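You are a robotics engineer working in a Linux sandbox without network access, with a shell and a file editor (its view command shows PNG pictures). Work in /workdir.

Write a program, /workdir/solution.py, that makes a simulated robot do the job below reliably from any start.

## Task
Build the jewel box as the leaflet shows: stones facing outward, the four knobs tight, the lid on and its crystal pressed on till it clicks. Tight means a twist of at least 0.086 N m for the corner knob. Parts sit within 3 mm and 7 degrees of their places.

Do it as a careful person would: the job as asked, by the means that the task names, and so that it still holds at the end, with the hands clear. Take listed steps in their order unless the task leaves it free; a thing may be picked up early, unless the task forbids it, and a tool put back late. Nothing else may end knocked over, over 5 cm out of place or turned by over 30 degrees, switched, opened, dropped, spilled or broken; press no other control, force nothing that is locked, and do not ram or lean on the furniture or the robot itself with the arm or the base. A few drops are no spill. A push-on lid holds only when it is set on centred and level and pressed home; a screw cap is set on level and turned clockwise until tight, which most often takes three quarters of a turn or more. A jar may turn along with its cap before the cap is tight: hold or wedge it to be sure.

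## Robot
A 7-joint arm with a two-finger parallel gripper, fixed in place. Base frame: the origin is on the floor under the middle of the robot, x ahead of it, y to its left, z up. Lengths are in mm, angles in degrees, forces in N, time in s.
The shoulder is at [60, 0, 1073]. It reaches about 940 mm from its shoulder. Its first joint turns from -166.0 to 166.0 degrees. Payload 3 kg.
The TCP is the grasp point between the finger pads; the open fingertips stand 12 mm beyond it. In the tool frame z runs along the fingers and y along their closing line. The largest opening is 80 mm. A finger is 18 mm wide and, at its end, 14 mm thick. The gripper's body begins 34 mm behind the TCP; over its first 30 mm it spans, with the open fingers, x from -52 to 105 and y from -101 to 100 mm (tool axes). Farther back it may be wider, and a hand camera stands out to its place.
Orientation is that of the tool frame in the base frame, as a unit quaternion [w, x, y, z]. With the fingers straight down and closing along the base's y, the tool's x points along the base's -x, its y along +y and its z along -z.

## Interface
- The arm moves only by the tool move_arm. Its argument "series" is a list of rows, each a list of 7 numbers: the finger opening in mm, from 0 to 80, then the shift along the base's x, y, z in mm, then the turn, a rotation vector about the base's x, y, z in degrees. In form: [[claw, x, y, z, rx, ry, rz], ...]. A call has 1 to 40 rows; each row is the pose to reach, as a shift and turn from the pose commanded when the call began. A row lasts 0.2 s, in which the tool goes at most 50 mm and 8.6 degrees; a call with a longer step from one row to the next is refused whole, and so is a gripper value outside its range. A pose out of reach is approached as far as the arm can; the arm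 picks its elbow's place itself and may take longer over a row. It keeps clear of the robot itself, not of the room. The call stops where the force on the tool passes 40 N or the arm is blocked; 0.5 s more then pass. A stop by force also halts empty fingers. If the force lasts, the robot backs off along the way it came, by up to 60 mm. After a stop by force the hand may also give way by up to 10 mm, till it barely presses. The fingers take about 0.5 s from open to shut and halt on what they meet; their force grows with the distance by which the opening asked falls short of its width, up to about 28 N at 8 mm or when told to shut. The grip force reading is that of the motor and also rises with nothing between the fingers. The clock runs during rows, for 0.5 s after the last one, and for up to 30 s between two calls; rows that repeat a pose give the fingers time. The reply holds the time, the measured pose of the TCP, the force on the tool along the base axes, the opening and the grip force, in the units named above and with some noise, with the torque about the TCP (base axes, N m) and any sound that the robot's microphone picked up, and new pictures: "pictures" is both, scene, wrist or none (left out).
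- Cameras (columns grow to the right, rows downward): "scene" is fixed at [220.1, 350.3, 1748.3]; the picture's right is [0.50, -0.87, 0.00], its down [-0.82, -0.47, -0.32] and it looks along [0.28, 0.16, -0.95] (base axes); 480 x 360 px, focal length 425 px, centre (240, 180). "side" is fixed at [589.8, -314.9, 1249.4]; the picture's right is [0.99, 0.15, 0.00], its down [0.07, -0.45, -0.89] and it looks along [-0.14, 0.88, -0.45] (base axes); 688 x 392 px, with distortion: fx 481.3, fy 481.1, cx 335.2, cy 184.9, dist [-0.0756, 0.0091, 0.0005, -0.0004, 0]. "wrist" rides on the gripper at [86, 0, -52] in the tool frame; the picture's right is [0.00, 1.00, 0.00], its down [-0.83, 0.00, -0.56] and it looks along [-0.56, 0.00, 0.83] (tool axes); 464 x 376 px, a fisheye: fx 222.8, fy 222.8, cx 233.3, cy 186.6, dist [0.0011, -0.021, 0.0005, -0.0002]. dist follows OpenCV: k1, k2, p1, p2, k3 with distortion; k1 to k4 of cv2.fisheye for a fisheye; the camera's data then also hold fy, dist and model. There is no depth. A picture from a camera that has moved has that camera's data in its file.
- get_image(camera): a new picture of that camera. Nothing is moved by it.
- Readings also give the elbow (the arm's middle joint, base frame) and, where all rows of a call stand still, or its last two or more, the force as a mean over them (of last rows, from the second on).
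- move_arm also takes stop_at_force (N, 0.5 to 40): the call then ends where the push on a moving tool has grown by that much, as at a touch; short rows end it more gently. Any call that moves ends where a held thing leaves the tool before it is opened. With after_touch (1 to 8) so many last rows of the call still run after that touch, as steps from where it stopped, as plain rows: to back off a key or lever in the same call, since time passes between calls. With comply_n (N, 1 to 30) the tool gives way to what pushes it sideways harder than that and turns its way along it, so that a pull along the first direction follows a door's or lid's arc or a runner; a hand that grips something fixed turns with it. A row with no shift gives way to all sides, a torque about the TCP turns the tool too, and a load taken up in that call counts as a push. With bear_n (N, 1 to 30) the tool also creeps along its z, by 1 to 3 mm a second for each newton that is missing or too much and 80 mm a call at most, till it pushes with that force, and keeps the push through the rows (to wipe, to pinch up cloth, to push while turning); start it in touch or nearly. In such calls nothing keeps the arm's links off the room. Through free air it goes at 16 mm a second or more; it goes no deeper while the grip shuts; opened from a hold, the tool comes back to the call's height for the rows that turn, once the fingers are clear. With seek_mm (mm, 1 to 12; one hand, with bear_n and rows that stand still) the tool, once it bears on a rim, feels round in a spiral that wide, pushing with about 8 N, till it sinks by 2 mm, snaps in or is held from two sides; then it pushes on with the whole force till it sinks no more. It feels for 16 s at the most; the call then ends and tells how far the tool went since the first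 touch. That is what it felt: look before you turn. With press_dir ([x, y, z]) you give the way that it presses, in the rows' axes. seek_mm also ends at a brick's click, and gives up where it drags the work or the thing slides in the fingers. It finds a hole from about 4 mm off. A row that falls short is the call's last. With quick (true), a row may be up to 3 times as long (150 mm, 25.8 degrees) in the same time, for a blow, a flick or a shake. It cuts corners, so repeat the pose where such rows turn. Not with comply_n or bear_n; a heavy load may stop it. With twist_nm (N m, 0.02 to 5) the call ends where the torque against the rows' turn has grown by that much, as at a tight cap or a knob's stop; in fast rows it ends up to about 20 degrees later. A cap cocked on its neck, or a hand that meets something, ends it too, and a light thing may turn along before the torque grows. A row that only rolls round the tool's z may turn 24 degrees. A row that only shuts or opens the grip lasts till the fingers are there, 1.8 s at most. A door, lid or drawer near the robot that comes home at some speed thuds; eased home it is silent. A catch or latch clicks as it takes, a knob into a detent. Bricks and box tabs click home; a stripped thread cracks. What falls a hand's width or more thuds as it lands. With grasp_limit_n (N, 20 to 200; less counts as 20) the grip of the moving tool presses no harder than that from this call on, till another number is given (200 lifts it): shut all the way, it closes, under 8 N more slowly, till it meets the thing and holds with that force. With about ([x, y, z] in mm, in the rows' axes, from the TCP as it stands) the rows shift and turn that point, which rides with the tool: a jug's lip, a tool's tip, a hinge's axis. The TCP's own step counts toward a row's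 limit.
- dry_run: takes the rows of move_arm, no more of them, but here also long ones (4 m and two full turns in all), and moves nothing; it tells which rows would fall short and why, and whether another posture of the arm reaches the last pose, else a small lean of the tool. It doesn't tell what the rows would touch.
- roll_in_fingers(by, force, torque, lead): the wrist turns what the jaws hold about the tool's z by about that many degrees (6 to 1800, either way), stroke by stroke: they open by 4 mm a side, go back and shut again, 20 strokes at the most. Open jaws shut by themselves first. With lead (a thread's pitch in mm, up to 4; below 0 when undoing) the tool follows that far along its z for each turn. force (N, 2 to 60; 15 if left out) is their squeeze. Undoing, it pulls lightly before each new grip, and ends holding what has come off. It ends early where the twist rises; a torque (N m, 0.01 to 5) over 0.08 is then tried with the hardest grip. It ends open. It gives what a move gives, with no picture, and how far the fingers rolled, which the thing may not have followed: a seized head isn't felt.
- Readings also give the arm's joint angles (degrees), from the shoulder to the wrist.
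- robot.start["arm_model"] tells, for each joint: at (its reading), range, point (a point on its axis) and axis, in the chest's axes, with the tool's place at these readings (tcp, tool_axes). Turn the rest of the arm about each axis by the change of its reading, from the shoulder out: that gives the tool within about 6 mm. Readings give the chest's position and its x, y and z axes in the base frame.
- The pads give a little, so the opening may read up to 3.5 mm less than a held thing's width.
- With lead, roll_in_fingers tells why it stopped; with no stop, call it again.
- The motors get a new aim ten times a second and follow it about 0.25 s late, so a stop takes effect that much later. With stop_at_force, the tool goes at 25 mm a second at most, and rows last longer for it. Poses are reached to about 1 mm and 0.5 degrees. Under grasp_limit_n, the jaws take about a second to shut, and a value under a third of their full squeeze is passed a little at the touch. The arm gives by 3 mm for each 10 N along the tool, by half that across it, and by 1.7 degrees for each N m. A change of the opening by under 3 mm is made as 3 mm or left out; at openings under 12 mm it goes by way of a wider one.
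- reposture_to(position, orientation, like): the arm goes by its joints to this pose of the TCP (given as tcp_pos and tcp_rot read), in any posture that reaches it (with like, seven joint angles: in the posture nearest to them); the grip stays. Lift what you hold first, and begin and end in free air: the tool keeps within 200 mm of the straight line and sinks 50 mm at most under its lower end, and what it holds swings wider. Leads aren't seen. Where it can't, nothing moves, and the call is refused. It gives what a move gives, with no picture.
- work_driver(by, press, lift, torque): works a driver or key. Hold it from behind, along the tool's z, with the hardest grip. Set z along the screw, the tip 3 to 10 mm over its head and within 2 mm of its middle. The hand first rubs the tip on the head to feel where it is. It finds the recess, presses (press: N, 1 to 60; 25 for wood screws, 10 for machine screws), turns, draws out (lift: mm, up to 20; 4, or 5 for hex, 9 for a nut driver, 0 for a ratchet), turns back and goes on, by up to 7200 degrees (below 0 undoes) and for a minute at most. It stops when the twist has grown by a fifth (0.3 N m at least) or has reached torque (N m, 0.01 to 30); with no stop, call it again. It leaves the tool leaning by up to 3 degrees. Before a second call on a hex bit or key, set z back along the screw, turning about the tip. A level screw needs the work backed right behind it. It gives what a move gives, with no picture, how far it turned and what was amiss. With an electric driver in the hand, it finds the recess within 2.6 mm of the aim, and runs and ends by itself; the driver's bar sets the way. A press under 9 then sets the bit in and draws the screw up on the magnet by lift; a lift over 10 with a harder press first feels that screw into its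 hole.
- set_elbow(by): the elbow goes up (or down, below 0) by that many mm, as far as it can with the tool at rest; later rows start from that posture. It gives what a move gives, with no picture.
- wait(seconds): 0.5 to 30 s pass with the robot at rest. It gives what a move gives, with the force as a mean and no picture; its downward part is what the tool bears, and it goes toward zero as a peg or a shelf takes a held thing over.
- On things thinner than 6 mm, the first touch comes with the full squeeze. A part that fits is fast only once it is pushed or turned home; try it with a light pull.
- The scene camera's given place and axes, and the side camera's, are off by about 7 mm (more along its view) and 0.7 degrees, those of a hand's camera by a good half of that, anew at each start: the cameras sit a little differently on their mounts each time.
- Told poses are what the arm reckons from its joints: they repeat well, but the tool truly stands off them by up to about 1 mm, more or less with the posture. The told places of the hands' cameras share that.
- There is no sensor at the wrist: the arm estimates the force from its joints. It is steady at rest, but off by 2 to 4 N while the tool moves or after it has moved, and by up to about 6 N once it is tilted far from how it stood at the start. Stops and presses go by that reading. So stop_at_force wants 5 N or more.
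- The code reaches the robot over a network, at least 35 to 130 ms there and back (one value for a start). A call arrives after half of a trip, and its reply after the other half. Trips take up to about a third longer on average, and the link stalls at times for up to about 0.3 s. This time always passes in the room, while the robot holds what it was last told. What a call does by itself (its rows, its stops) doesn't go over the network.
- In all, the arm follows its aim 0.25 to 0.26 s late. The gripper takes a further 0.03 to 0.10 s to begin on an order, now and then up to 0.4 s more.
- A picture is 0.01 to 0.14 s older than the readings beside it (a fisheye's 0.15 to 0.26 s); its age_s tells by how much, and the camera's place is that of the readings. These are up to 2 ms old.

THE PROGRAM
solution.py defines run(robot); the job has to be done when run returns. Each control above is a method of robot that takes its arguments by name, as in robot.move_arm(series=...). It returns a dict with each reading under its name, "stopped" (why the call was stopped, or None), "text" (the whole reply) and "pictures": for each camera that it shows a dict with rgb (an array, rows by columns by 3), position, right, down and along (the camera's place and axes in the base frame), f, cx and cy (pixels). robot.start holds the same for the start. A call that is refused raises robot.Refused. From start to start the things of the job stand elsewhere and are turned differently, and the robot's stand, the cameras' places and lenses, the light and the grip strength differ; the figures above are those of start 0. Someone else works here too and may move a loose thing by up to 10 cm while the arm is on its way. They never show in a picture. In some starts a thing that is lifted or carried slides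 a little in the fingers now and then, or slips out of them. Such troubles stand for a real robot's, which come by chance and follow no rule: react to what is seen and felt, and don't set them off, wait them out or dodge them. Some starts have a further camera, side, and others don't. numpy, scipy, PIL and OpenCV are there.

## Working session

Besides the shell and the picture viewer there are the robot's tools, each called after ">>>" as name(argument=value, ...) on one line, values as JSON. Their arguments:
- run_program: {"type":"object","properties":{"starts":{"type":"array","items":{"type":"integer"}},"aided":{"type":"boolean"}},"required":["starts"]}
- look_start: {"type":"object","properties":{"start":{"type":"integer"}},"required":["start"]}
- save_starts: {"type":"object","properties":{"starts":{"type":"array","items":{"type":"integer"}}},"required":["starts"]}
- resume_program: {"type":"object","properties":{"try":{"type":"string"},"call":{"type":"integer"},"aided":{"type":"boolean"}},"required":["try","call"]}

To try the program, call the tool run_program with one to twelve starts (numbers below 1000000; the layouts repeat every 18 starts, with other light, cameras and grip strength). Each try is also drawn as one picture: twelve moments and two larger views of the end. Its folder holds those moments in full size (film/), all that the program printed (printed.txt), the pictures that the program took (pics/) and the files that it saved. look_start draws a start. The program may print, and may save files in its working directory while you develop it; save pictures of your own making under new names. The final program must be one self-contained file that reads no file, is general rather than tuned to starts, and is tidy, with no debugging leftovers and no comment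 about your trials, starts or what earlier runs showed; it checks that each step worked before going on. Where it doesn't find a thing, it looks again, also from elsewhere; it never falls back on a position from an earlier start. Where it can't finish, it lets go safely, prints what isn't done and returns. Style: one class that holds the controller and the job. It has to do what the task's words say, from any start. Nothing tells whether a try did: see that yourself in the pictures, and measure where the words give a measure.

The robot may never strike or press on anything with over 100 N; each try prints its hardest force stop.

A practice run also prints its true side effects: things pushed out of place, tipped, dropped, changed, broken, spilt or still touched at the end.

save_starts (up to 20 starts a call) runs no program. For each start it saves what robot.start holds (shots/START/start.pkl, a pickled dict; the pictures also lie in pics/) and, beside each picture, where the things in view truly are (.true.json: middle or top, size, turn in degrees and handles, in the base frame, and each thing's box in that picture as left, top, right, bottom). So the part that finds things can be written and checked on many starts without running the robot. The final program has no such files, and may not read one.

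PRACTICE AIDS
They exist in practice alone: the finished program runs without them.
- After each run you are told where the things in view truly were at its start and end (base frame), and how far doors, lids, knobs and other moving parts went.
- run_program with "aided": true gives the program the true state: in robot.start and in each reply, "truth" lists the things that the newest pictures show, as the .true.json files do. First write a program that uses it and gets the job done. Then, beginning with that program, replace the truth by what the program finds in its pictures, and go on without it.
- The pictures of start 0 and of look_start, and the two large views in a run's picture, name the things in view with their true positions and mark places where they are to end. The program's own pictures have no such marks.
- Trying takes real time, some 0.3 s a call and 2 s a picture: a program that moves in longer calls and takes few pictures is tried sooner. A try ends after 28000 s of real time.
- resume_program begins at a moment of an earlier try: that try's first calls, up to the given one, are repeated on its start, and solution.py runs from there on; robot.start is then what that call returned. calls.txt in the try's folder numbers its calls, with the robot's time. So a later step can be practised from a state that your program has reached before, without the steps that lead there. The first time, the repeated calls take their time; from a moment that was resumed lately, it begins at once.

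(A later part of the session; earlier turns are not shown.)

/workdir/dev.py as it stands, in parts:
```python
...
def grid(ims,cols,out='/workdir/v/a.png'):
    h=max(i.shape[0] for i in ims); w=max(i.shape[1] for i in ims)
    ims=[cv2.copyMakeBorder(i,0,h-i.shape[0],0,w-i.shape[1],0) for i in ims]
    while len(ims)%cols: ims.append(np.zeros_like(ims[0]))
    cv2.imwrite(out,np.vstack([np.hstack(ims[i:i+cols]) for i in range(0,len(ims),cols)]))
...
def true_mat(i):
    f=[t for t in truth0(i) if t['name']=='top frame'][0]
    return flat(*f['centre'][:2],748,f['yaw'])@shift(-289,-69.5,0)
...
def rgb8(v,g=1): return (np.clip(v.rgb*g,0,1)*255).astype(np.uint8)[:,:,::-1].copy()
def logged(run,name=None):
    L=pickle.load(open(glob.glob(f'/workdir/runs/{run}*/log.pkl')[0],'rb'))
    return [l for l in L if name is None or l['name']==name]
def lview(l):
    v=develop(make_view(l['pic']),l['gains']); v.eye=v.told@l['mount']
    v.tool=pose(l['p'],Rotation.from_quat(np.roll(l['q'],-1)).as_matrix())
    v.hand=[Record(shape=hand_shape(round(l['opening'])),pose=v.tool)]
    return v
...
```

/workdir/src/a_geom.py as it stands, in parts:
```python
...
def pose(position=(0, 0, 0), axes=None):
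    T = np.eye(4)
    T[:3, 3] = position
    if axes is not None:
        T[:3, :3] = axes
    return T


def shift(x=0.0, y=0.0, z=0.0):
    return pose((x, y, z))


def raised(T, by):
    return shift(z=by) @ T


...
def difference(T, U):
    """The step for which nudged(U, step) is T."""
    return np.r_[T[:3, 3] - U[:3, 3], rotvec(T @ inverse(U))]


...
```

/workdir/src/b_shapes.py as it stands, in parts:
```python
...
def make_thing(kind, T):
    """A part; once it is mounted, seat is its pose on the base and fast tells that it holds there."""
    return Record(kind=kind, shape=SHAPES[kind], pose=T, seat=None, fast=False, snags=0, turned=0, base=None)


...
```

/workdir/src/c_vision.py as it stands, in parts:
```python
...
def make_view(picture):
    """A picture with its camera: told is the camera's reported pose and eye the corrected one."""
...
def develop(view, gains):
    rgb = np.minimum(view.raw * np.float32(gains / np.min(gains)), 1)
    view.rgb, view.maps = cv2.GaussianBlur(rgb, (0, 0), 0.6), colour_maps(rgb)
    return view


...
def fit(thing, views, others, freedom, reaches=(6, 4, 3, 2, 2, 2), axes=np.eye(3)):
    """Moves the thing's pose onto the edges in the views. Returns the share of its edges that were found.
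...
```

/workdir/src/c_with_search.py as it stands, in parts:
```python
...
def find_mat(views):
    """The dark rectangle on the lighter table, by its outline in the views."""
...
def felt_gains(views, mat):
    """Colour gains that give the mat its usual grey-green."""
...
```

View /workdir/runs/019_start1813/film.png

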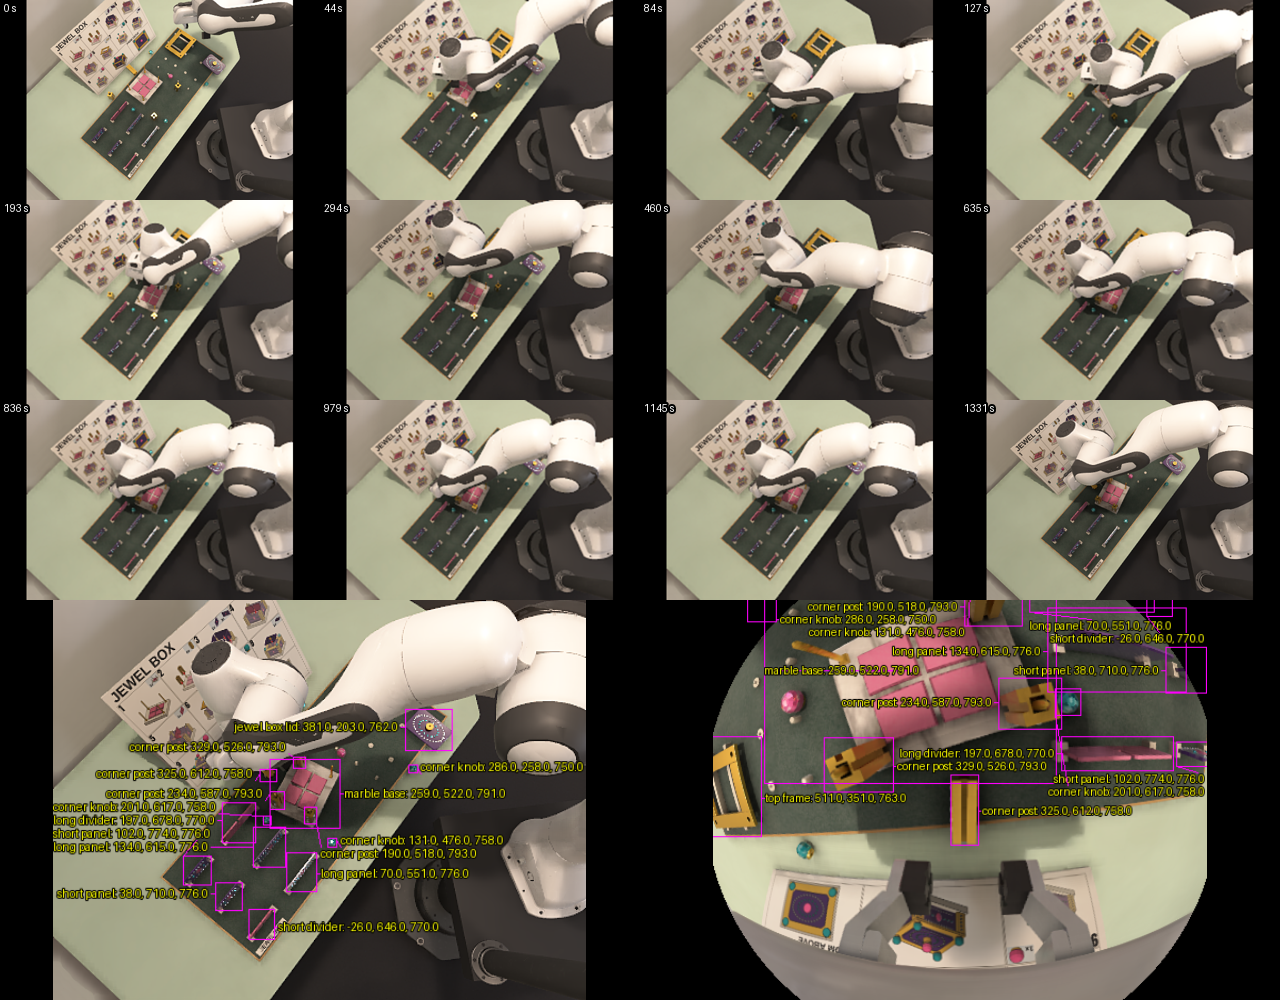

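```bash
cd /workdir && head -60 runs/019_start1813/calls.txt | cut -c1-200; sed -n 70,100p dev.py; cat src/c_vision.py
```

```text
1 7.5 s move_arm
2 8.8 s move_arm
3 11.1 s move_arm
4 13.6 s move_arm
5 17.1 s move_arm
6 21.0 s move_arm
7 21.9 s set_elbow
8 26.6 s move_arm
9 30.2 s move_arm
10 37.3 s move_arm
11 40.6 s move_arm
12 43.9 s move_arm
13 45.3 s set_elbow
14 48.5 s move_arm
15 49.8 s set_elbow
16 54.6 s move_arm
17 55.6 s move_arm
18 58.1 s move_arm
19 63.8 s move_arm
20 66.1 s move_arm
21 69.2 s move_arm
22 71.5 s move_arm
23 72.4 s set_elbow
24 76.4 s move_arm
25 78.7 s move_arm
26 83.8 s move_arm
27 87.1 s move_arm
28 90.3 s move_arm
29 93.6 s move_arm
30 98.1 s move_arm
31 100.6 s move_arm
32 107.4 s move_arm
33 110.9 s move_arm
34 113.2 s move_arm
35 115.4 s move_arm
36 120.1 s move_arm
37 122.0 s move_arm
38 127.1 s move_arm
39 130.4 s move_arm
40 135.1 s move_arm
41 136.6 s move_arm
42 140.1 s move_arm
43 141.2 s set_elbow
44 146.1 s move_arm
45 148.5 s move_arm
46 150.9 s move_arm
47 157.6 s move_arm
48 159.9 s move_arm
49 163.6 s move_arm
50 165.8 s move_arm
51 169.8 s move_arm
52 172.2 s move_arm
53 176.8 s move_arm
54 180.1 s move_arm
55 183.3 s move_arm
56 184.5 s set_elbow
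57 187.8 s move_arm
58 189.1 s set_elbow
59 193.1 s move_arm
60 195.6 s move_arm
    v=develop(make_view(l['pic']),l['gains']); v.eye=v.told@l['mount']
    v.tool=pose(l['p'],Rotation.from_quat(np.roll(l['q'],-1)).as_matrix())
    v.hand=[Record(shape=hand_shape(round(l['opening'])),pose=v.tool)]
    return v
def lthings(l): return [make_thing(k,T) for k,T,h in l['things']]


# ---------------------------------------------------------------- pictures

def ramp(value, low, high):
    return np.clip((value - low) / (high - low), 0, 1)


def colour_maps(rgb):
    """How much each pixel of a white-balanced picture looks like each material, from 0 to 1."""
    hue, sat, val = cv2.split(cv2.cvtColor(cv2.GaussianBlur(rgb, (0, 0), 0.7), cv2.COLOR_RGB2HSV))

    def near(centre, width, fade):
        return ramp(np.abs(wrap(hue - centre)), width + fade, width)

    lit = ramp(val, 0.03, 0.07)
    faded_pink = near(320, 25, 10) * ramp(sat, 0.1, 0.22) * ramp(val, 0.8, 0.95)
    purple = near(268, 30, 15) * ramp(sat, 0.1, 0.27) * lit * (1 - faded_pink)
    return np.dstack([
        near(45, 13, 10) * ramp(sat, 0.36, 0.55) * lit,
        near(183, 22, 14) * ramp(sat, 0.17, 0.36) * lit,
        np.maximum(near(335, 20, 12) * ramp(sat, 0.18, 0.35) * lit, faded_pink),
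        cv2.morphologyEx(purple, cv2.MORPH_CLOSE, cv2.getStructuringElement(cv2.MORPH_ELLIPSE, (9, 9))),
        ramp(sat, 0.3, 0.18) * ramp(val, 0.25, 0.45),
        near(130, 45, 25) * ramp(sat, 0.04, 0.09) * ramp(sat, 0.45, 0.3) * ramp(val, 0.6, 0.45)]).astype(np.float32)


def make_view(picture):
    """A picture with its camera: told is the camera's reported pose and eye the corrected one."""
    axes = Rotation.from_matrix(np.column_stack([picture[k] for k in ("right", "down", "along")])).as_matrix()
    raw = np.asarray(picture["rgb"], np.float32) / 255
    view = Record(told=pose(picture["position"], axes), eye=pose(picture["position"], axes), raw=raw, hand=[],
                  size=raw.shape[1::-1], focal=np.array([picture["f"], picture.get("fy", picture["f"])]),
                  centre=np.array([picture["cx"], picture["cy"]]), model=picture.get("model"), dist=picture.get("dist"))
    view.lit = in_picture(view, np.dstack(np.meshgrid(*map(np.arange, view.size))))
    return view


def develop(view, gains):
    rgb = np.minimum(view.raw * np.float32(gains / np.min(gains)), 1)
    view.rgb, view.maps = cv2.GaussianBlur(rgb, (0, 0), 0.6), colour_maps(rgb)
    return view


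def project(view, points):
    local = (points - view.eye[:3, 3]) @ view.eye[:3, :3]
    off = np.maximum(np.hypot(local[..., 0], local[..., 1]), 1e-9)
    if view.model == "fisheye":
        theta = np.minimum(np.arctan2(off, local[..., 2]), 1.6)
        radius = theta * np.polyval([*view.dist[::-1], 1], theta ** 2)
    else:
        radius = off / np.maximum(local[..., 2], 1e-3)
    return local[..., :2] * (radius / off)[..., None] * view.focal + view.centre


def in_picture(view, pixels, border=4):
    inside = (pixels > border).all(-1) & (pixels < np.array(view.size) - 1 - border).all(-1)
    if view.model == "fisheye":
        inside &= np.linalg.norm(pixels - view.centre, axis=-1) < 228 - border
    return inside


@functools.lru_cache
def sight_lines(size, focal, centre, dist):
    """The direction that each pixel of the fisheye sees, in the camera's axes."""
    off = (np.dstack(np.meshgrid(*map(np.arange, size))) - centre) / focal
    theta = np.linspace(0, 1.6, 400)
    theta = np.interp(np.linalg.norm(off, axis=2), theta * np.polyval([*dist[::-1], 1], theta ** 2), theta)
    return np.dstack([unit(off) * np.sin(theta)[..., None], np.cos(theta)]).astype(np.float32)


def render(view, things):
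    """For each pixel, the distance to the nearest of the things and that thing's colour there."""
    rays = sight_lines(view.size, tuple(view.focal), tuple(view.centre), tuple(view.dist))
    depth, colour = np.full(rays.shape[:2], np.inf, np.float32), np.full(rays.shape[:2], -1, np.int8)
    for thing in things:
        camera = inverse(thing.pose) @ view.eye
        for body in thing.shape.solids:
            pixels = project(view, apply(thing.pose, body.wire))
            (left, top), (right, bottom) = np.clip([pixels.min(0) - 1, pixels.max(0) + 2], 0, view.size).astype(int)
            window = np.s_[top:bottom, left:right]
            rate = rays[window] @ (body.planes[:, :3] @ camera[:3, :3]).T.astype(np.float32) + 1e-9
            cross = -(body.planes @ camera[:, 3]).astype(np.float32) / rate
            enter, leave = np.where(rate < 0, cross, 0).max(2), np.where(rate > 0, cross, np.inf).min(2)
            nearer = (enter < leave) & (enter < depth[window])
            depth[window][nearer], colour[window][nearer] = enter[nearer], body.colour
    return depth, colour


def sample(image, pixels):
    flat_pixels = np.clip(pixels, -9, 9999).reshape(-1, 2).astype(np.float32)
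    count = len(flat_pixels)
    grid = np.resize(flat_pixels, (count // 1024 + 1, 1024, 2))
    values = cv2.remap(image, grid, None, cv2.INTER_LINEAR, borderMode=cv2.BORDER_REPLICATE)
    return values.reshape(-1, *image.shape[2:])[:count].reshape(*pixels.shape[:-1], *image.shape[2:])


def hidden(view, points, things):
    """Which points are covered by the hand or by one of the things."""
    eye = view.eye[:3, 3]
    covered = np.zeros(len(points), bool)
    sight = points - eye
    length = np.linalg.norm(sight, axis=1)
    for thing in [*things, *view.hand]:
        to_thing = apply(thing.pose, thing.shape.middle) - eye
        nearest = np.clip(sight @ to_thing / length ** 2, 0, 1)[:, None] * sight
        close = np.flatnonzero(~covered & (np.linalg.norm(nearest - to_thing, axis=1) < thing.shape.radius))
        if len(close):
            back = inverse(thing.pose)
            local, local_eye = apply(back, points[close]), apply(back, eye)
            for body in thing.shape.solids:
                covered[close] |= blocks(body, local, local_eye)
    return covered


def visible_edges(view, thing, others):
    """The shape's edge points that this view should show, with the outward direction in the picture."""
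    form, axes = thing.shape, thing.pose[:3, :3]
    at, n1, n2 = apply(thing.pose, form.at), form.n1 @ axes.T, form.n2 @ axes.T
    to_eye = unit(view.eye[:3, 3] - at)
    face1, face2 = (n1 * to_eye).sum(1), (n2 * to_eye).sum(1)
    outline = (face1 > 0) != (face2 > 0)
    crease = (np.minimum(face1, face2) > 0.15) & ((n1 * n2).sum(1) < 0.5)
    keep = np.flatnonzero((outline | crease) & in_picture(view, project(view, at)))
    keep = keep[~hidden(view, at[keep], [thing, *others])]
    at = at[keep]
    pixels = project(view, at)
    slopes = np.stack([project(view, at + 0.1 * e) - pixels for e in (X, Y, Z)], -1) * 10
    tangent = np.einsum("nij,nj->ni", slopes, form.along[keep] @ axes.T)
    normal = unit(tangent[:, ::-1] * [1, -1])
    slope = np.einsum("ni,nij->nj", normal, slopes)
    sign = np.where((slope * (n1 + n2)[keep]).sum(1) < 0, -1, 1)[:, None]
    return Record(at=at, pixels=pixels, normal=normal * sign, slope=slope * sign, outline=outline[keep],
                  colours=form.colours[keep])


def find_edges(view, edges, reach):
    """For each expected edge point: how many pixels further out the picture shows it, and how clearly."""
    steps = np.arange(-reach - 3, reach + 3.01, 0.5)
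    line = edges.pixels[:, None] + edges.normal[:, None] * steps[:, None]
    rgb = sample(view.rgb, line)
    change = np.linalg.norm(rgb[:, 7:-3] - rgb[:, 3:-7], axis=2)
    own = np.zeros(line.shape[:2], np.float32)
    for colour in np.unique(edges.colours):
        rows = edges.colours == colour
        own[rows] = sample(np.ascontiguousarray(view.maps[..., colour]), line[rows])
    inner, outer = own[:, :-10], own[:, 10:]
    contrast = change / (change + 0.3 * np.linalg.norm(rgb[:, 5:-5], axis=2) + 0.03)
    fitting = np.where(edges.outline[:, None], (0.15 + inner) * (1.3 - outer), 0.1 + 0.6 * np.minimum(inner, outer))
    offsets = steps[6:-6]
    peak = (change[:, 1:-1] >= change[:, :-2]) & (change[:, 1:-1] >= change[:, 2:])
    score = (contrast * fitting)[:, 1:-1] * peak
    best = (score * np.exp(-0.5 * (offsets / reach) ** 2)).argmax(1)
    rows = np.arange(len(best))
    a, b, c = (change[rows, best + k] for k in range(3))
    fine = np.clip(0.25 * (a - c) / np.minimum(a - 2 * b + c, -1e-6), -0.25, 0.25)
    return offsets[best] + fine, np.minimum(score[rows, best] / 0.4, 1)


def edge_equations(view, thing, others, reach):
    """Edge points, the pixels that each moves per mm, the misses in pixels and their weights."""
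    edges = visible_edges(view, thing, others)
    if not len(edges.at):
        return edges.at, edges.slope, np.zeros(0), np.zeros(0)
    miss, clarity = find_edges(view, edges, reach)
    return edges.at, edges.slope, miss, clarity / (1 + (miss / (0.35 * reach)) ** 2)


def motion_rows(at, slope, centre):
    return np.hstack([slope, np.radians(np.cross(at - centre, slope))])


def fit(thing, views, others, freedom, reaches=(6, 4, 3, 2, 2, 2), axes=np.eye(3)):
    """Moves the thing's pose onto the edges in the views. Returns the share of its edges that were found.

    freedom is how far the pose may be expected to go along and about the axes.
    """
    first = thing.pose
    both = np.kron(np.eye(2), axes)
    prior = both @ np.diag(1 / np.square(freedom)) @ both.T
    quality = 0.0
    for reach in reaches:
        normal, right = prior.copy(), -prior @ difference(thing.pose, first)
        found = total = 0
        for view in views:
            at, slope, miss, weight = edge_equations(view, thing, others, reach)
            rows = motion_rows(at, slope, thing.pose[:3, 3])
            normal += rows.T @ (rows * weight[:, None])
            right += rows.T @ (weight * miss)
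            found, total = found + weight.sum(), total + len(weight)
        thing.pose = nudged(thing.pose, np.linalg.solve(normal, right))
        quality = found / max(total, 15 * len(views))
    return quality


def fit_mount(mount, things, views, others=(), reaches=(32, 28, 24, 20, 16, 12, 10, 8, 6, 4, 3, 2, 2, 2, 2)):
    """Fits the camera's true place on its told one, together with things that stand level in all views."""
    size = 6 + 6 * len(things)
    prior = np.diag(1 / np.square([4, 4, 6, 0.6, 0.6, 0.6] + [30, 30, 30, 0.02, 0.02, 30] * len(things)))
    for reach in reaches:
        normal, right = prior.copy(), np.zeros(size)
        right[:6] = -prior[:6, :6] @ difference(mount, np.eye(4))
        for view in views:
            view.eye = view.told @ mount
            for k, thing in enumerate(things):
                rest = [t for t in (*things, *others) if t is not thing]
                at, slope, miss, weight = edge_equations(view, thing, rest, reach)
                rows = np.zeros((len(at), size))
                rows[:, :6] = -motion_rows(at, slope, view.eye[:3, 3]) @ np.kron(np.eye(2), view.told[:3, :3])
                rows[:, 6 + 6 * k:12 + 6 * k] = motion_rows(at, slope, thing.pose[:3, 3])
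                normal += rows.T @ (rows * weight[:, None])
                right += rows.T @ (weight * miss)
        step = np.linalg.solve(normal, right)
        mount = nudged(mount, step[:6])
        for k, thing in enumerate(things):
            thing.pose = nudged(thing.pose, step[6 + 6 * k:12 + 6 * k])
    for view in views:
        view.eye = view.told @ mount
    return mount
```

```bash
cd /workdir && cat > t40.py <<'E'
from dev import *
L=[l for l in logged('019_start1813') if l['time']<262]
ims=[]
for l in L:
    print('%.0f'%l['time'],np.round(l['p']),np.round(l['mat'][:3,3]), [ (k,T[:3,3].round()) for k,T,h in l['things'] if k=='base'])
    v=lview(l); im=cv2.resize(rgb8(v),None,fx=.4,fy=.4); cv2.putText(im,'%.0f z%.0f'%(l['time'],l['p'][2]),(3,12),0,.45,(0,255,255),1); ims.append(im)
grid(ims,9)
E
python t40.py
```

```text
9 [ 13. 617. 940.] [268. 532. 700.] []
11 [240. 504. 940.] [268. 532. 700.] []
14 [388. 312. 940.] [268. 532. 700.] []
17 [423. 405. 920.] [268. 532. 700.] []
21 [225. 462. 920.] [268. 532. 700.] []
30 [120. 509. 920.] [268. 532. 700.] []
37 [312. 577. 835.] [258. 540. 709.] [('base', array([312., 576., 709.]))]
41 [312. 577. 835.] [258. 540. 709.] [('base', array([312., 576., 709.]))]
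44 [312. 577. 835.] [258. 540. 709.] [('base', array([312., 576., 709.]))]
48 [312. 577. 835.] [258. 540. 709.] [('base', array([312., 576., 709.]))]
56 [331. 568. 836.] [258. 540. 709.] [('base', array([312., 576., 709.]))]
58 [289. 586. 847.] [258. 540. 709.] [('base', array([312., 576., 709.]))]
64 [189. 394. 909.] [258. 540. 709.] [('base', array([296., 555., 748.]))]
66 [368. 232. 910.] [258. 540. 709.] [('base', array([296., 555., 748.]))]
69 [348. 474. 909.] [258. 540. 709.] [('base', array([296., 555., 748.]))]
72 [491. 305. 909.] [258. 540. 709.] [('base', array([296., 555., 748.]))]
76 [ 61. 767. 909.] [258. 540. 709.] [('base', array([296., 555., 748.]))]
79 [198. 634. 909.] [258. 540. 709.] [('base', array([296., 555., 748.]))]
84 [297. 573. 842.] [258. 540. 709.] [('base', array([300., 575., 713.]))]
87 [297. 573. 843.] [258. 540. 709.] [('base', array([300., 575., 713.]))]
90 [298. 573. 842.] [258. 540. 709.] [('base', array([300., 575., 713.]))]
94 [297. 573. 843.] [258. 540. 709.] [('base', array([300., 575., 713.]))]
98 [319. 567. 840.] [258. 540. 709.] [('base', array([300., 575., 713.]))]
101 [277. 584. 851.] [258. 540. 709.] [('base', array([300., 575., 713.]))]
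107 [410. 408. 930.] [258. 540. 709.] [('base', array([290., 556., 741.]))]
111 [370. 317. 949.] [258. 540. 709.] [('base', array([290., 556., 741.]))]
113 [228. 513. 949.] [258. 540. 709.] [('base', array([290., 556., 741.]))]
115 [  7. 634. 949.] [258. 540. 709.] [('base', array([290., 556., 741.]))]
122 [214. 471. 929.] [258. 540. 709.] [('base', array([290., 556., 741.]))]
127 [286. 545. 843.] [258. 540. 709.] [('base', array([286., 545., 717.]))]
130 [286. 545. 844.] [258. 540. 709.] [('base', array([286., 545., 717.]))]
137 [286. 545. 844.] [258. 540. 709.] [('base', array([286., 545., 717.]))]
140 [286. 545. 843.] [258. 540. 709.] [('base', array([286., 545., 717.]))]
148 [263. 554. 854.] [258. 540. 709.] [('base', array([286., 545., 717.]))]
151 [305. 537. 844.] [258. 540. 709.] [('base', array([286., 545., 717.]))]
158 [367. 232. 910.] [258. 540. 709.] [('base', array([269., 524., 748.]))]
160 [189. 394. 909.] [258. 540. 709.] [('base', array([269., 524., 748.]))]
164 [347. 474. 909.] [258. 540. 709.] [('base', array([269., 524., 748.]))]
166 [491. 306. 909.] [258. 540. 709.] [('base', array([269., 524., 748.]))]
170 [ 61. 766. 909.] [258. 540. 709.] [('base', array([269., 524., 748.]))]
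172 [198. 634. 910.] [258. 540. 709.] [('base', array([269., 524., 748.]))]
177 [268. 540. 836.] [258. 540. 709.] [('base', array([268., 540., 709.]))]
180 [268. 541. 835.] [258. 540. 709.] [('base', array([268., 540., 709.]))]
183 [269. 541. 835.] [258. 540. 709.] [('base', array([268., 540., 709.]))]
188 [269. 541. 835.] [258. 540. 709.] [('base', array([268., 540., 709.]))]
193 [288. 533. 836.] [258. 540. 709.] [('base', array([268., 540., 709.]))]
196 [246. 550. 831.] [258. 540. 709.] [('base', array([268., 540., 709.]))]
201 [409. 407. 930.] [258. 540. 709.] [('base', array([260., 522., 748.]))]
204 [370. 317. 950.] [258. 540. 709.] [('base', array([260., 522., 748.]))]
207 [228. 513. 950.] [258. 540. 709.] [('base', array([260., 522., 748.]))]
209 [  7. 634. 949.] [258. 540. 709.] [('base', array([260., 522., 748.]))]
215 [213. 471. 930.] [258. 540. 709.] [('base', array([260., 522., 748.]))]
221 [226. 462. 919.] [268. 532. 700.] [('base', array([260., 522., 748.]))]
224 [424. 405. 920.] [268. 532. 700.] [('base', array([260., 522., 748.]))]
228 [388. 313. 939.] [268. 532. 700.] [('base', array([260., 522., 748.]))]
230 [239. 504. 940.] [268. 532. 700.] [('base', array([260., 522., 748.]))]
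232 [ 13. 617. 940.] [268. 532. 700.] [('base', array([260., 522., 748.]))]
236 [120. 509. 920.] [268. 532. 700.] [('base', array([260., 522., 748.]))]
242 [269. 525. 848.] [256. 541. 711.] [('base', array([273., 525., 717.]))]
246 [269. 526. 849.] [256. 541. 711.] [('base', array([273., 525., 717.]))]
249 [269. 526. 849.] [256. 541. 711.] [('base', array([273., 525., 717.]))]
252 [270. 525. 849.] [256. 541. 711.] [('base', array([273., 525., 717.]))]
258 [292. 518. 844.] [256. 541. 711.] [('base', array([273., 525., 717.]))]
260 [250. 535. 838.] [256. 541. 711.] [('base', array([273., 525., 717.]))]
```

View /workdir/v/a.png

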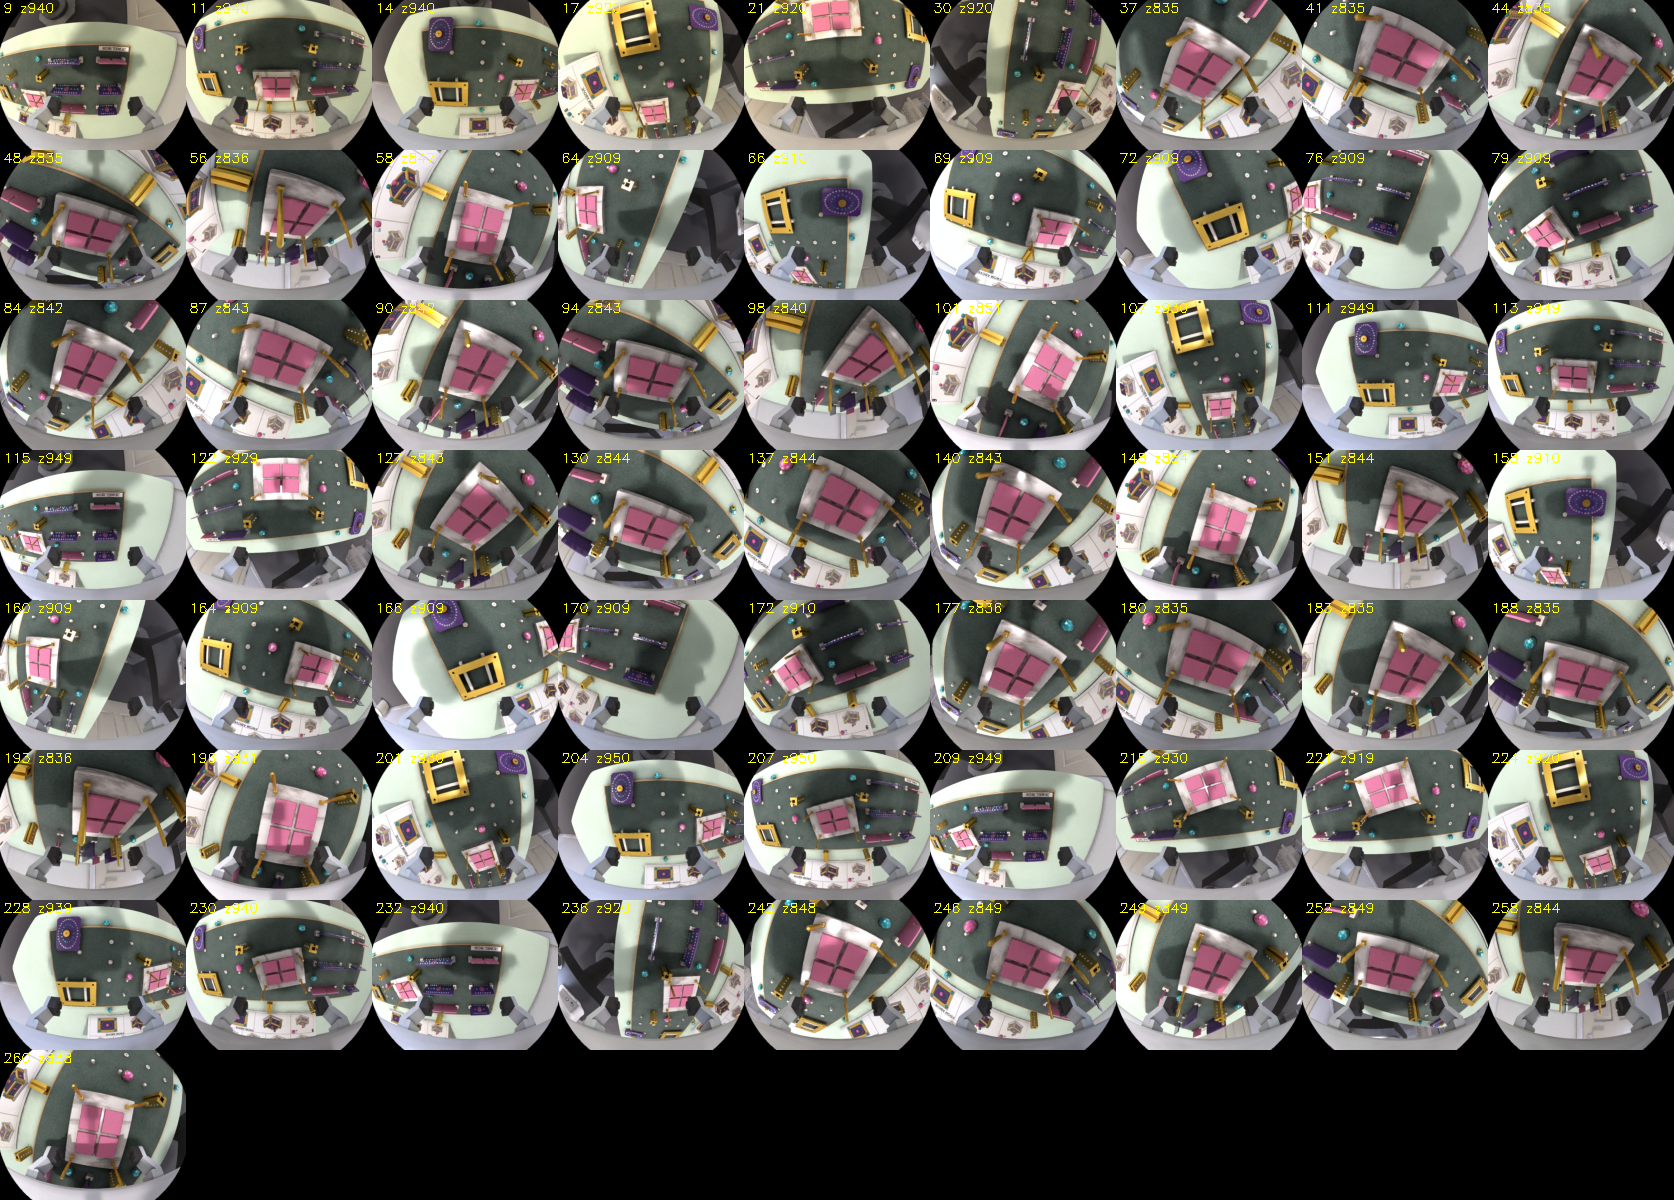

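>>> save_starts(starts=[1813,2001,2002,2003,2004,2005,2006,2007,2008,2009,2010,2011,2012,2013,2014,2015,2016,2017,2018,2029])

```text
shots/1813: start.pkl, pics/000_scene.true.json, pics/000_wrist.true.json, pics/000_side.true.json
shots/2001: start.pkl, pics/000_scene.true.json, pics/000_wrist.true.json, pics/000_side.true.json
shots/2002: start.pkl, pics/000_scene.true.json, pics/000_wrist.true.json, pics/000_side.true.json
shots/2003: start.pkl, pics/000_scene.true.json, pics/000_wrist.true.json, pics/000_side.true.json
shots/2004: start.pkl, pics/000_scene.true.json, pics/000_wrist.true.json, pics/000_side.true.json
shots/2005: start.pkl, pics/000_scene.true.json, pics/000_wrist.true.json, pics/000_side.true.json
shots/2006: start.pkl, pics/000_scene.true.json, pics/000_wrist.true.json, pics/000_side.true.json
shots/2007: start.pkl, pics/000_scene.true.json, pics/000_wrist.true.json, pics/000_side.true.json
shots/2008: start.pkl, pics/000_scene.true.json, pics/000_wrist.true.json, pics/000_side.true.json
shots/2009: start.pkl, pics/000_scene.true.json, pics/000_wrist.true.json, pics/000_side.true.json
shots/2010: start.pkl, pics/000_scene.true.json, pics/000_wrist.true.json, pics/000_side.true.json
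shots/2011: start.pkl, pics/000_scene.true.json, pics/000_wrist.true.json, pics/000_side.true.json
shots/2012: start.pkl, pics/000_scene.true.json, pics/000_wrist.true.json, pics/000_side.true.json
shots/2013: start.pkl, pics/000_scene.true.json, pics/000_wrist.true.json, pics/000_side.true.json
shots/2014: start.pkl, pics/000_scene.true.json, pics/000_wrist.true.json, pics/000_side.true.json
shots/2015: start.pkl, pics/000_scene.true.json, pics/000_wrist.true.json, pics/000_side.true.json
shots/2016: start.pkl, pics/000_scene.true.json, pics/000_wrist.true.json, pics/000_side.true.json
shots/2017: start.pkl, pics/000_scene.true.json, pics/000_wrist.true.json, pics/000_side.true.json
shots/2018: start.pkl, pics/000_scene.true.json, pics/000_wrist.true.json, pics/000_side.true.json
shots/2029: start.pkl, pics/000_scene.true.json, pics/000_wrist.true.json, pics/000_side.true.json
```

```bash
cd /workdir; cat > t41.py <<'E'
from dev import *
import sys
for n in sorted(int(x) for x in os.listdir('shots') if x.isdigit()):
    st=pickle.load(open(f'shots/{n}/start.pkl','rb'))
    first=[develop(make_view(st['pictures'][c]),np.ones(3)) for c in ('scene','wrist')]
    t=time.time(); mat,score=find_mat(first); t=time.time()-t
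    T=true_mat(n)
    print(n,'%.2f'%score,difference(mat.pose,T)[[0,1,2,5]].round(),'%.1f'%t,flush=True)
E
python t41.py; nproc; free -g
```

```text
0 0.72 [ 2. 15. -8. -1.] 2.0
1 0.83 [  7.   5. -28.  -0.] 2.0
2 0.66 [-4.  1. -8. -1.] 2.0
3 0.70 [ 1.  2. -8. -1.] 2.0
4 0.82 [  0. -11.  -8.  -0.] 1.9
5 0.92 [ 8.  5. -8. -0.] 2.0
6 0.64 [ 9.  5. 12.  1.] 2.0
7 0.66 [-1. 15. 12. -0.] 2.0
8 0.72 [-2. -1. -8. -0.] 2.0
9 0.76 [ 3. -1. -8. -0.] 2.0
10 0.74 [-3.  3. 12. -2.] 2.1
11 0.72 [-4. 15. -8.  1.] 2.1
12 0.79 [  2. -12.  12.  -0.] 2.1
13 0.59 [ 10. -11.  -8.  -3.] 2.1
14 0.63 [-4. -5. 12. -0.] 2.1
15 0.61 [ 2. -1. -8.  1.] 2.1
16 0.61 [ 6. -6. -8.  1.] 2.1
17 0.67 [-2.  1. 12. -0.] 1.9
1813 0.75 [ 10.  26. -48.  -0.] 2.0
2001 0.78 [13.  2. -8. -1.] 1.9
2002 0.88 [ 12. -11.  -8.  -0.] 2.0
2003 0.85 [-4. -7. -8. -0.] 2.0
2004 0.66 [-3.  4. -8.  1.] 2.0
2005 0.56 [11.  3. -8. -0.] 2.0
2006 0.74 [-2. -1. -8. -0.] 2.0
2007 0.63 [  3. -13.  -8.  -0.] 2.0
2008 0.74 [ 9. 16. -8. -2.] 2.0
2009 0.76 [-4.  3. -8.  1.] 2.0
2010 0.69 [ 2. 12. -8. -0.] 1.9
2011 0.70 [-2.  2. -8. -0.] 1.9
2012 0.61 [ 8.  6. -8. -0.] 2.1
2013 0.80 [ 2. -1. -8.  1.] 2.0
2014 0.68 [ 6.  7. -8.  1.] 2.1
2015 0.68 [10.  1. -8. -0.] 2.0
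2016 0.56 [ 2. 15. -8. -1.] 2.0
2017 0.86 [-5.  5. 12. -0.] 2.0
2018 0.65 [ -4. -11.  12.   2.] 2.0
2029 0.55 [-2. 14. -8. -0.] 2.1
2
               total        used        free      shared  buff/cache   available
Mem:               3           0           3           0           0           3
Swap:              0           0           0
```

```bash
cd /workdir && cat > t42.py <<'E'
from dev import *
def settle_mat(mat, views, eye, verbose=False):
    ray = eye - mat.pose[:3, 3]
    tries = [make_thing("mat", shift(*ray * dz / ray[2]) @ mat.pose) for dz in range(-48, 49, 16)]
    shares = [fit(t, views, (), (30, 30, 30, 0.01, 0.01, 5), (24, 18, 12, 8, 6, 4, 3, 3)) for t in tries]
    if verbose: print('   ',[(int(t.pose[2,3]),round(s,2)) for t,s in zip(tries,shares)])
    mat.pose = tries[np.argmax(shares)].pose
    return max(shares)
if sys.argv[1]=='a':
  for n in sorted(int(x) for x in os.listdir('shots') if x.isdigit()):
    st=pickle.load(open(f'shots/{n}/start.pkl','rb'))
    first=[develop(make_view(st['pictures'][c]),np.ones(3)) for c in ('scene','wrist')]
    mat,score=find_mat(first); T=true_mat(n); d0=difference(mat.pose,T)[[0,1,2,5]].round()
    g=felt_gains(first[:1],mat); first=[develop(v,g) for v in first]
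    t=time.time(); s=settle_mat(mat,first,first[0].eye[:3,3],n in(1,1813)); t=time.time()-t
    print(n,d0,difference(mat.pose,T)[[0,1,2,5]].round(),'%.2f %.1f'%(s,t),flush=True)
else:
  for f in sorted(glob.glob('runs/01[89]*/log.pkl')):
    n=int(f.split('start')[1].split('/')[0]); L=pickle.load(open(f,'rb'))[:6]
    mat=make_thing('mat',L[0]['mat']); T=true_mat(n%18); d0=difference(mat.pose,T)[[0,1,2,5]].round()
    views=[lview(l) for l in L]; g=felt_gains(views,mat); views=[develop(v,g) for v in views]
    t=time.time(); s=settle_mat(mat,views,np.array([220,350,1748.]),n in(1,1813,1800)); t=time.time()-t
    print(n,d0,difference(mat.pose,T)[[0,1,2,5]].round(),'%.2f %.1f'%(s,t),flush=True)
E
python t42.py a > a.txt 2>&1 & python t42.py b; wait; cat a.txt
```

```text
10 [-3.  3. 12. -2.] [ 2.  1.  8. -0.] 0.58 0.8
11 [-4. 15. -8.  1.] [-3.  3. -9. -0.] 0.28 0.8
12 [  2. -12.  12.  -0.] [ 4.  0. -0.  0.] 0.33 0.9
14 [-4. -5. 12. -0.] [10.  1.  1. -0.] 0.33 0.8
15 [ 2. -1. -8.  1.] [ 1. -2. -6.  0.] 0.32 0.8
2 [-4.  1. -8. -1.] [ 0.  0.  2. -0.] 0.54 0.8
4 [  0. -11.  -8.  -0.] [ 2. -1. -5.  0.] 0.52 0.9
6 [ 9.  5. 12.  1.] [ 3.  4. -1. -0.] 0.38 0.9
7 [-1. 15. 12. -0.] [-2.  1.  0. -0.] 0.45 0.9
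9 [ 3. -1. -8. -0.] [ 1. -1. -5.  0.] 0.34 0.9
    [(684, np.float64(0.23)), (691, np.float64(0.25)), (719, np.float64(0.23)), (742, np.float64(0.37)), (743, np.float64(0.38)), (743, np.float64(0.38)), (743, np.float64(0.38))]
1800 [-10.  27. -28.  -1.] [-3.  1. -5. -0.] 0.38 0.8
1801 [ 7.  5. -8. -0.] [ 3.  1.  2. -0.] 0.48 0.9
1803 [ 13. -10.  -8.   2.] [ 3. -3.  6. -0.] 0.35 0.9
1805 [ 8. -7. -8. -0.] [ 0. -4.  5.  1.] 0.52 0.9
1808 [-2. -1. -8. -0.] [ 0. -2.  1.  0.] 0.58 0.8
1809 [ 3. 11. -8. -0.] [ 4.  3. -6.  0.] 0.42 0.8
1811 [-4.  3. -8.  1.] [ 2.  1. -8.  0.] 0.38 0.9
    [(671, np.float64(0.12)), (692, np.float64(0.12)), (703, np.float64(0.14)), (709, np.float64(0.15)), (734, np.float64(0.15)), (740, np.float64(0.28)), (745, np.float64(0.19))]
1813 [ 10.  25. -48.  -0.] [-5.  5. -7. -0.] 0.28 0.8
1815 [ 14. -13.  -8.   1.] [ 6. -6.  5.  0.] 0.25 0.9
1817 [10.  1. -8. -0.] [ 2.  8. -3.  0.] 0.34 0.9
0 [ 2. 15. -8. -1.] [ 5. 20.  5. -1.] 0.30 0.3
    [(709, np.float64(0.33)), (713, np.float64(0.33)), (724, np.float64(0.34)), (727, np.float64(0.34)), (729, np.float64(0.36)), (731, np.float64(0.36)), (731, np.float64(0.37))]
1 [  7.   5. -28.  -0.] [ -1.   3. -17.  -0.] 0.37 0.3
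2 [-4.  1. -8. -1.] [-2.  2. -1. -0.] 0.43 0.3
3 [ 1.  2. -8. -1.] [-3.  3. -4.  0.] 0.45 0.3
4 [  0. -11.  -8.  -0.] [ 0. -3. -4. -0.] 0.47 0.2
5 [ 8.  5. -8. -0.] [ 4.  1. -2.  1.] 0.40 0.3
6 [ 9.  5. 12.  1.] [13.  6. 22. -0.] 0.34 0.3
7 [-1. 15. 12. -0.] [ 1. 17. 13.  0.] 0.38 0.2
8 [-2. -1. -8. -0.] [-6. -9.  3.  0.] 0.34 0.3
9 [ 3. -1. -8. -0.] [ -1.   9. -13.  -1.] 0.48 0.3
10 [-3.  3. 12. -2.] [ 0.  5.  4. -1.] 0.38 0.3
11 [-4. 15. -8.  1.] [ -9.  22. -14.  -0.] 0.48 0.2
12 [  2. -12.  12.  -0.] [  5. -11.   6.  -0.] 0.48 0.2
13 [ 10. -11.  -8.  -3.] [ 2. -8. -3. -0.] 0.35 0.3
14 [-4. -5. 12. -0.] [ -1. -16.  -3.  -1.] 0.35 0.2
15 [ 2. -1. -8.  1.] [ 11.  18. -35.   0.] 0.35 0.3
16 [ 6. -6. -8.  1.] [ 2. -1. -3.  0.] 0.46 0.2
17 [-2.  1. 12. -0.] [-1. -0.  3.  0.] 0.43 0.2
    [(674, np.float64(0.47)), (690, np.float64(0.43)), (693, np.float64(0.43)), (693, np.float64(0.43)), (708, np.float64(0.33)), (735, np.float64(0.3)), (737, np.float64(0.29))]
1813 [ 10.  26. -48.  -0.] [ 25.  37. -74.   1.] 0.47 0.2
2001 [13.  2. -8. -1.] [ 4.  6. -5. -0.] 0.59 0.2
2002 [ 12. -11.  -8.  -0.] [10. -6. -3. -0.] 0.51 0.3
2003 [-4. -7. -8. -0.] [ 5. -4. -4.  0.] 0.57 0.3
2004 [-3.  4. -8.  1.] [-1.  3. -8. -0.] 0.40 0.2
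2005 [11.  3. -8. -0.] [  9.   8. -11.   0.] 0.43 0.2
2006 [-2. -1. -8. -0.] [-5. -1.  4. -1.] 0.56 0.3
2007 [  3. -13.  -8.  -0.] [  2. -20.  12.  -0.] 0.47 0.3
2008 [ 9. 16. -8. -2.] [ 15.  28. -28.  -0.] 0.43 0.2
2009 [-4.  3. -8.  1.] [  0.   4. -13.   1.] 0.47 0.2
2010 [ 2. 12. -8. -0.] [ 7. 13.  5.  0.] 0.37 0.3
2011 [-2.  2. -8. -0.] [-3. -2. 13.  1.] 0.39 0.3
2012 [ 8.  6. -8. -0.] [  8.  10. -11.   0.] 0.41 0.3
2013 [ 2. -1. -8.  1.] [ 4. -7. -3.  0.] 0.46 0.3
2014 [ 6.  7. -8.  1.] [ 3.  5. -9.  0.] 0.35 0.3
2015 [10.  1. -8. -0.] [ 11.  14. -19.  -0.] 0.32 0.3
2016 [ 2. 15. -8. -1.] [-5.  3.  4. -1.] 0.43 0.3
2017 [-5.  5. 12. -0.] [-13.  11.   8.  -0.] 0.53 0.2
2018 [ -4. -11.  12.   2.] [-4. -0. -9. -0.] 0.39 0.2
2029 [-2. 14. -8. -0.] [  2.  31. -46.   1.] 0.32 0.3
```

```bash
cd /workdir && cat > t42.py <<'E'
from dev import *
def settle_mat(mat, views, verbose=False):
    tries = [make_thing("mat", raised(mat.pose,dz)) for dz in range(-32, 33, 8)]
    shares = [fit(t, views, (), (30, 30, 30, 0.01, 0.01, 5), (24, 18, 12, 8, 6, 4, 3, 3)) for t in tries]
    if verbose: print('   ',[(int(t.pose[2,3]),float(round(s,2))) for t,s in zip(tries,shares)])
    mat.pose = tries[np.argmax(shares)].pose
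    return max(shares)
for f in sorted(glob.glob('runs/01[6789]*/log.pkl'))[int(sys.argv[1])::2]:
    n=int(f.split('start')[1].split('/')[0]); L=pickle.load(open(f,'rb'))[:6]
    if len(L)<6 or L[0]['name']!='start': continue
    mat=make_thing('mat',L[0]['mat']); T=true_mat(n%18); d0=difference(mat.pose,T)[[0,1,2,5]].round()
    views=[lview(l) for l in L]; g=felt_gains(views,mat); views=[develop(v,g) for v in views]
    t=time.time(); mat,sc=find_mat(views); d1=difference(mat.pose,T)[[0,1,2,5]].round()
    s=settle_mat(mat,views,n in(1813,1800)); t=time.time()-t
    print(n,d0,d1,'%.2f'%sc,difference(mat.pose,T)[[0,1,2,5]].round(),'%.2f %.1f'%(s,t),flush=True)
E
python t42.py 0 > a.txt 2>&1 & python t42.py 1; wait; cat a.txt
```

```text
5 [ 8.  5. -8. -0.] [-4.  5. -8. -0.] 0.73 [ 2. -2.  5.  1.] 0.44 3.7
16 [ 6. -6. -8.  1.] [ 6. -6. -8.  1.] 0.85 [ 1. -1. -2.  0.] 0.54 3.3
2 [-4.  1. -8. -1.] [-4.  1. -8. -1.] 0.68 [ 0.  0.  2. -0.] 0.53 3.2
8 [-2. -1. -8. -0.] [-2. -1. -8. -0.] 0.85 [-1. -2.  1.  0.] 0.48 3.7
11 [-4. 15. -8.  1.] [-4.  3. -8.  1.] 0.70 [ 1. -1. -6.  0.] 0.28 3.8
14 [-4. -5. 12. -0.] [ 8.  7. -8. -0.] 0.68 [10.  1.  1. -0.] 0.34 3.7
2 [-4.  1. -8. -1.] [-4.  1. -8. -1.] 0.68 [ 0.  0.  2. -0.] 0.54 3.7
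6 [ 9.  5. 12.  1.] [-3.  5. -8.  1.] 0.79 [ 2.  4. -1. -0.] 0.35 3.9
9 [ 3. -1. -8. -0.] [ 3. -1. -8. -0.] 0.84 [ 1. -2. -4.  0.] 0.34 3.8
1801 [ 7.  5. -8. -0.] [ 7.  5. -8. -0.] 0.89 [ 3.  1.  2. -0.] 0.48 3.8
1805 [ 8. -7. -8. -0.] [-4.  5. -8. -0.] 0.76 [ 0. -4.  5.  1.] 0.52 3.8
1809 [ 3. 11. -8. -0.] [ 3. -1. -8. -0.] 0.83 [ 4.  3. -6.  0.] 0.42 3.8
    [(739, 0.32), (740, 0.27), (743, 0.21), (746, 0.19), (748, 0.2), (749, 0.2), (749, 0.21), (749, 0.21), (749, 0.22)]
1813 [ 10.  25. -48.  -0.] [-2.  1. -8. -0.] 0.66 [-5.  5. -8. -0.] 0.32 3.8
1817 [10.  1. -8. -0.] [-2.  1. -8. -0.] 0.73 [ 1.  7. -3.  0.] 0.33 3.9
1 [  7.   5. -28.  -0.] [ 7. -7. -8. -0.] 0.82 [ 4. -2.  1. -0.] 0.30 3.7
13 [ 10. -11.  -8.  -3.] [-2.  1. -8. -0.] 0.63 [ 0. -3. -4.  1.] 0.40 3.2
17 [-2.  1. 12. -0.] [-2.  1. -8. -0.] 0.75 [ 1. -3. -5. -0.] 0.39 3.3
7 [-1. 15. 12. -0.] [-1.  3. -8. -0.] 0.80 [-2.  1. -0. -0.] 0.45 3.8
10 [-3.  3. 12. -2.] [-3.  3. 12.  1.] 0.78 [ 2.  0.  9. -0.] 0.58 3.8
12 [  2. -12.  12.  -0.] [ 2. -0. -8. -0.] 0.83 [ 5.  0. -0.  0.] 0.33 3.8
15 [ 2. -1. -8.  1.] [ 2. -1. -8.  1.] 0.69 [ 1. -2. -6.  0.] 0.31 3.7
4 [  0. -11.  -8.  -0.] [ 0.  1. -8. -0.] 0.82 [ 2. -1. -5.  0.] 0.52 3.6
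7 [-1. 15. 12. -0.] [-1.  3. -8. -0.] 0.80 [-2.  2.  0. -0.] 0.45 3.9
    [(742, 0.38), (742, 0.38), (743, 0.38), (743, 0.38), (743, 0.38), (743, 0.38), (743, 0.38), (743, 0.38), (743, 0.38)]
1800 [-10.  27. -28.  -1.] [ 2.  3. -8. -1.] 0.72 [-3.  1. -5. -0.] 0.38 3.7
1803 [ 13. -10.  -8.   2.] [ 1.  2. -8. -1.] 0.63 [ 3. -3.  7. -0.] 0.35 3.8
1808 [-2. -1. -8. -0.] [-2. -1. -8. -0.] 0.82 [ 0. -2.  1.  0.] 0.58 3.9
1811 [-4.  3. -8.  1.] [ 8.  3. -8.  1.] 0.75 [ 2.  1. -8.  0.] 0.38 3.9
1815 [ 14. -13.  -8.   1.] [ 2. -1. -8.  1.] 0.69 [ 6. -5.  5.  0.] 0.24 4.0
```

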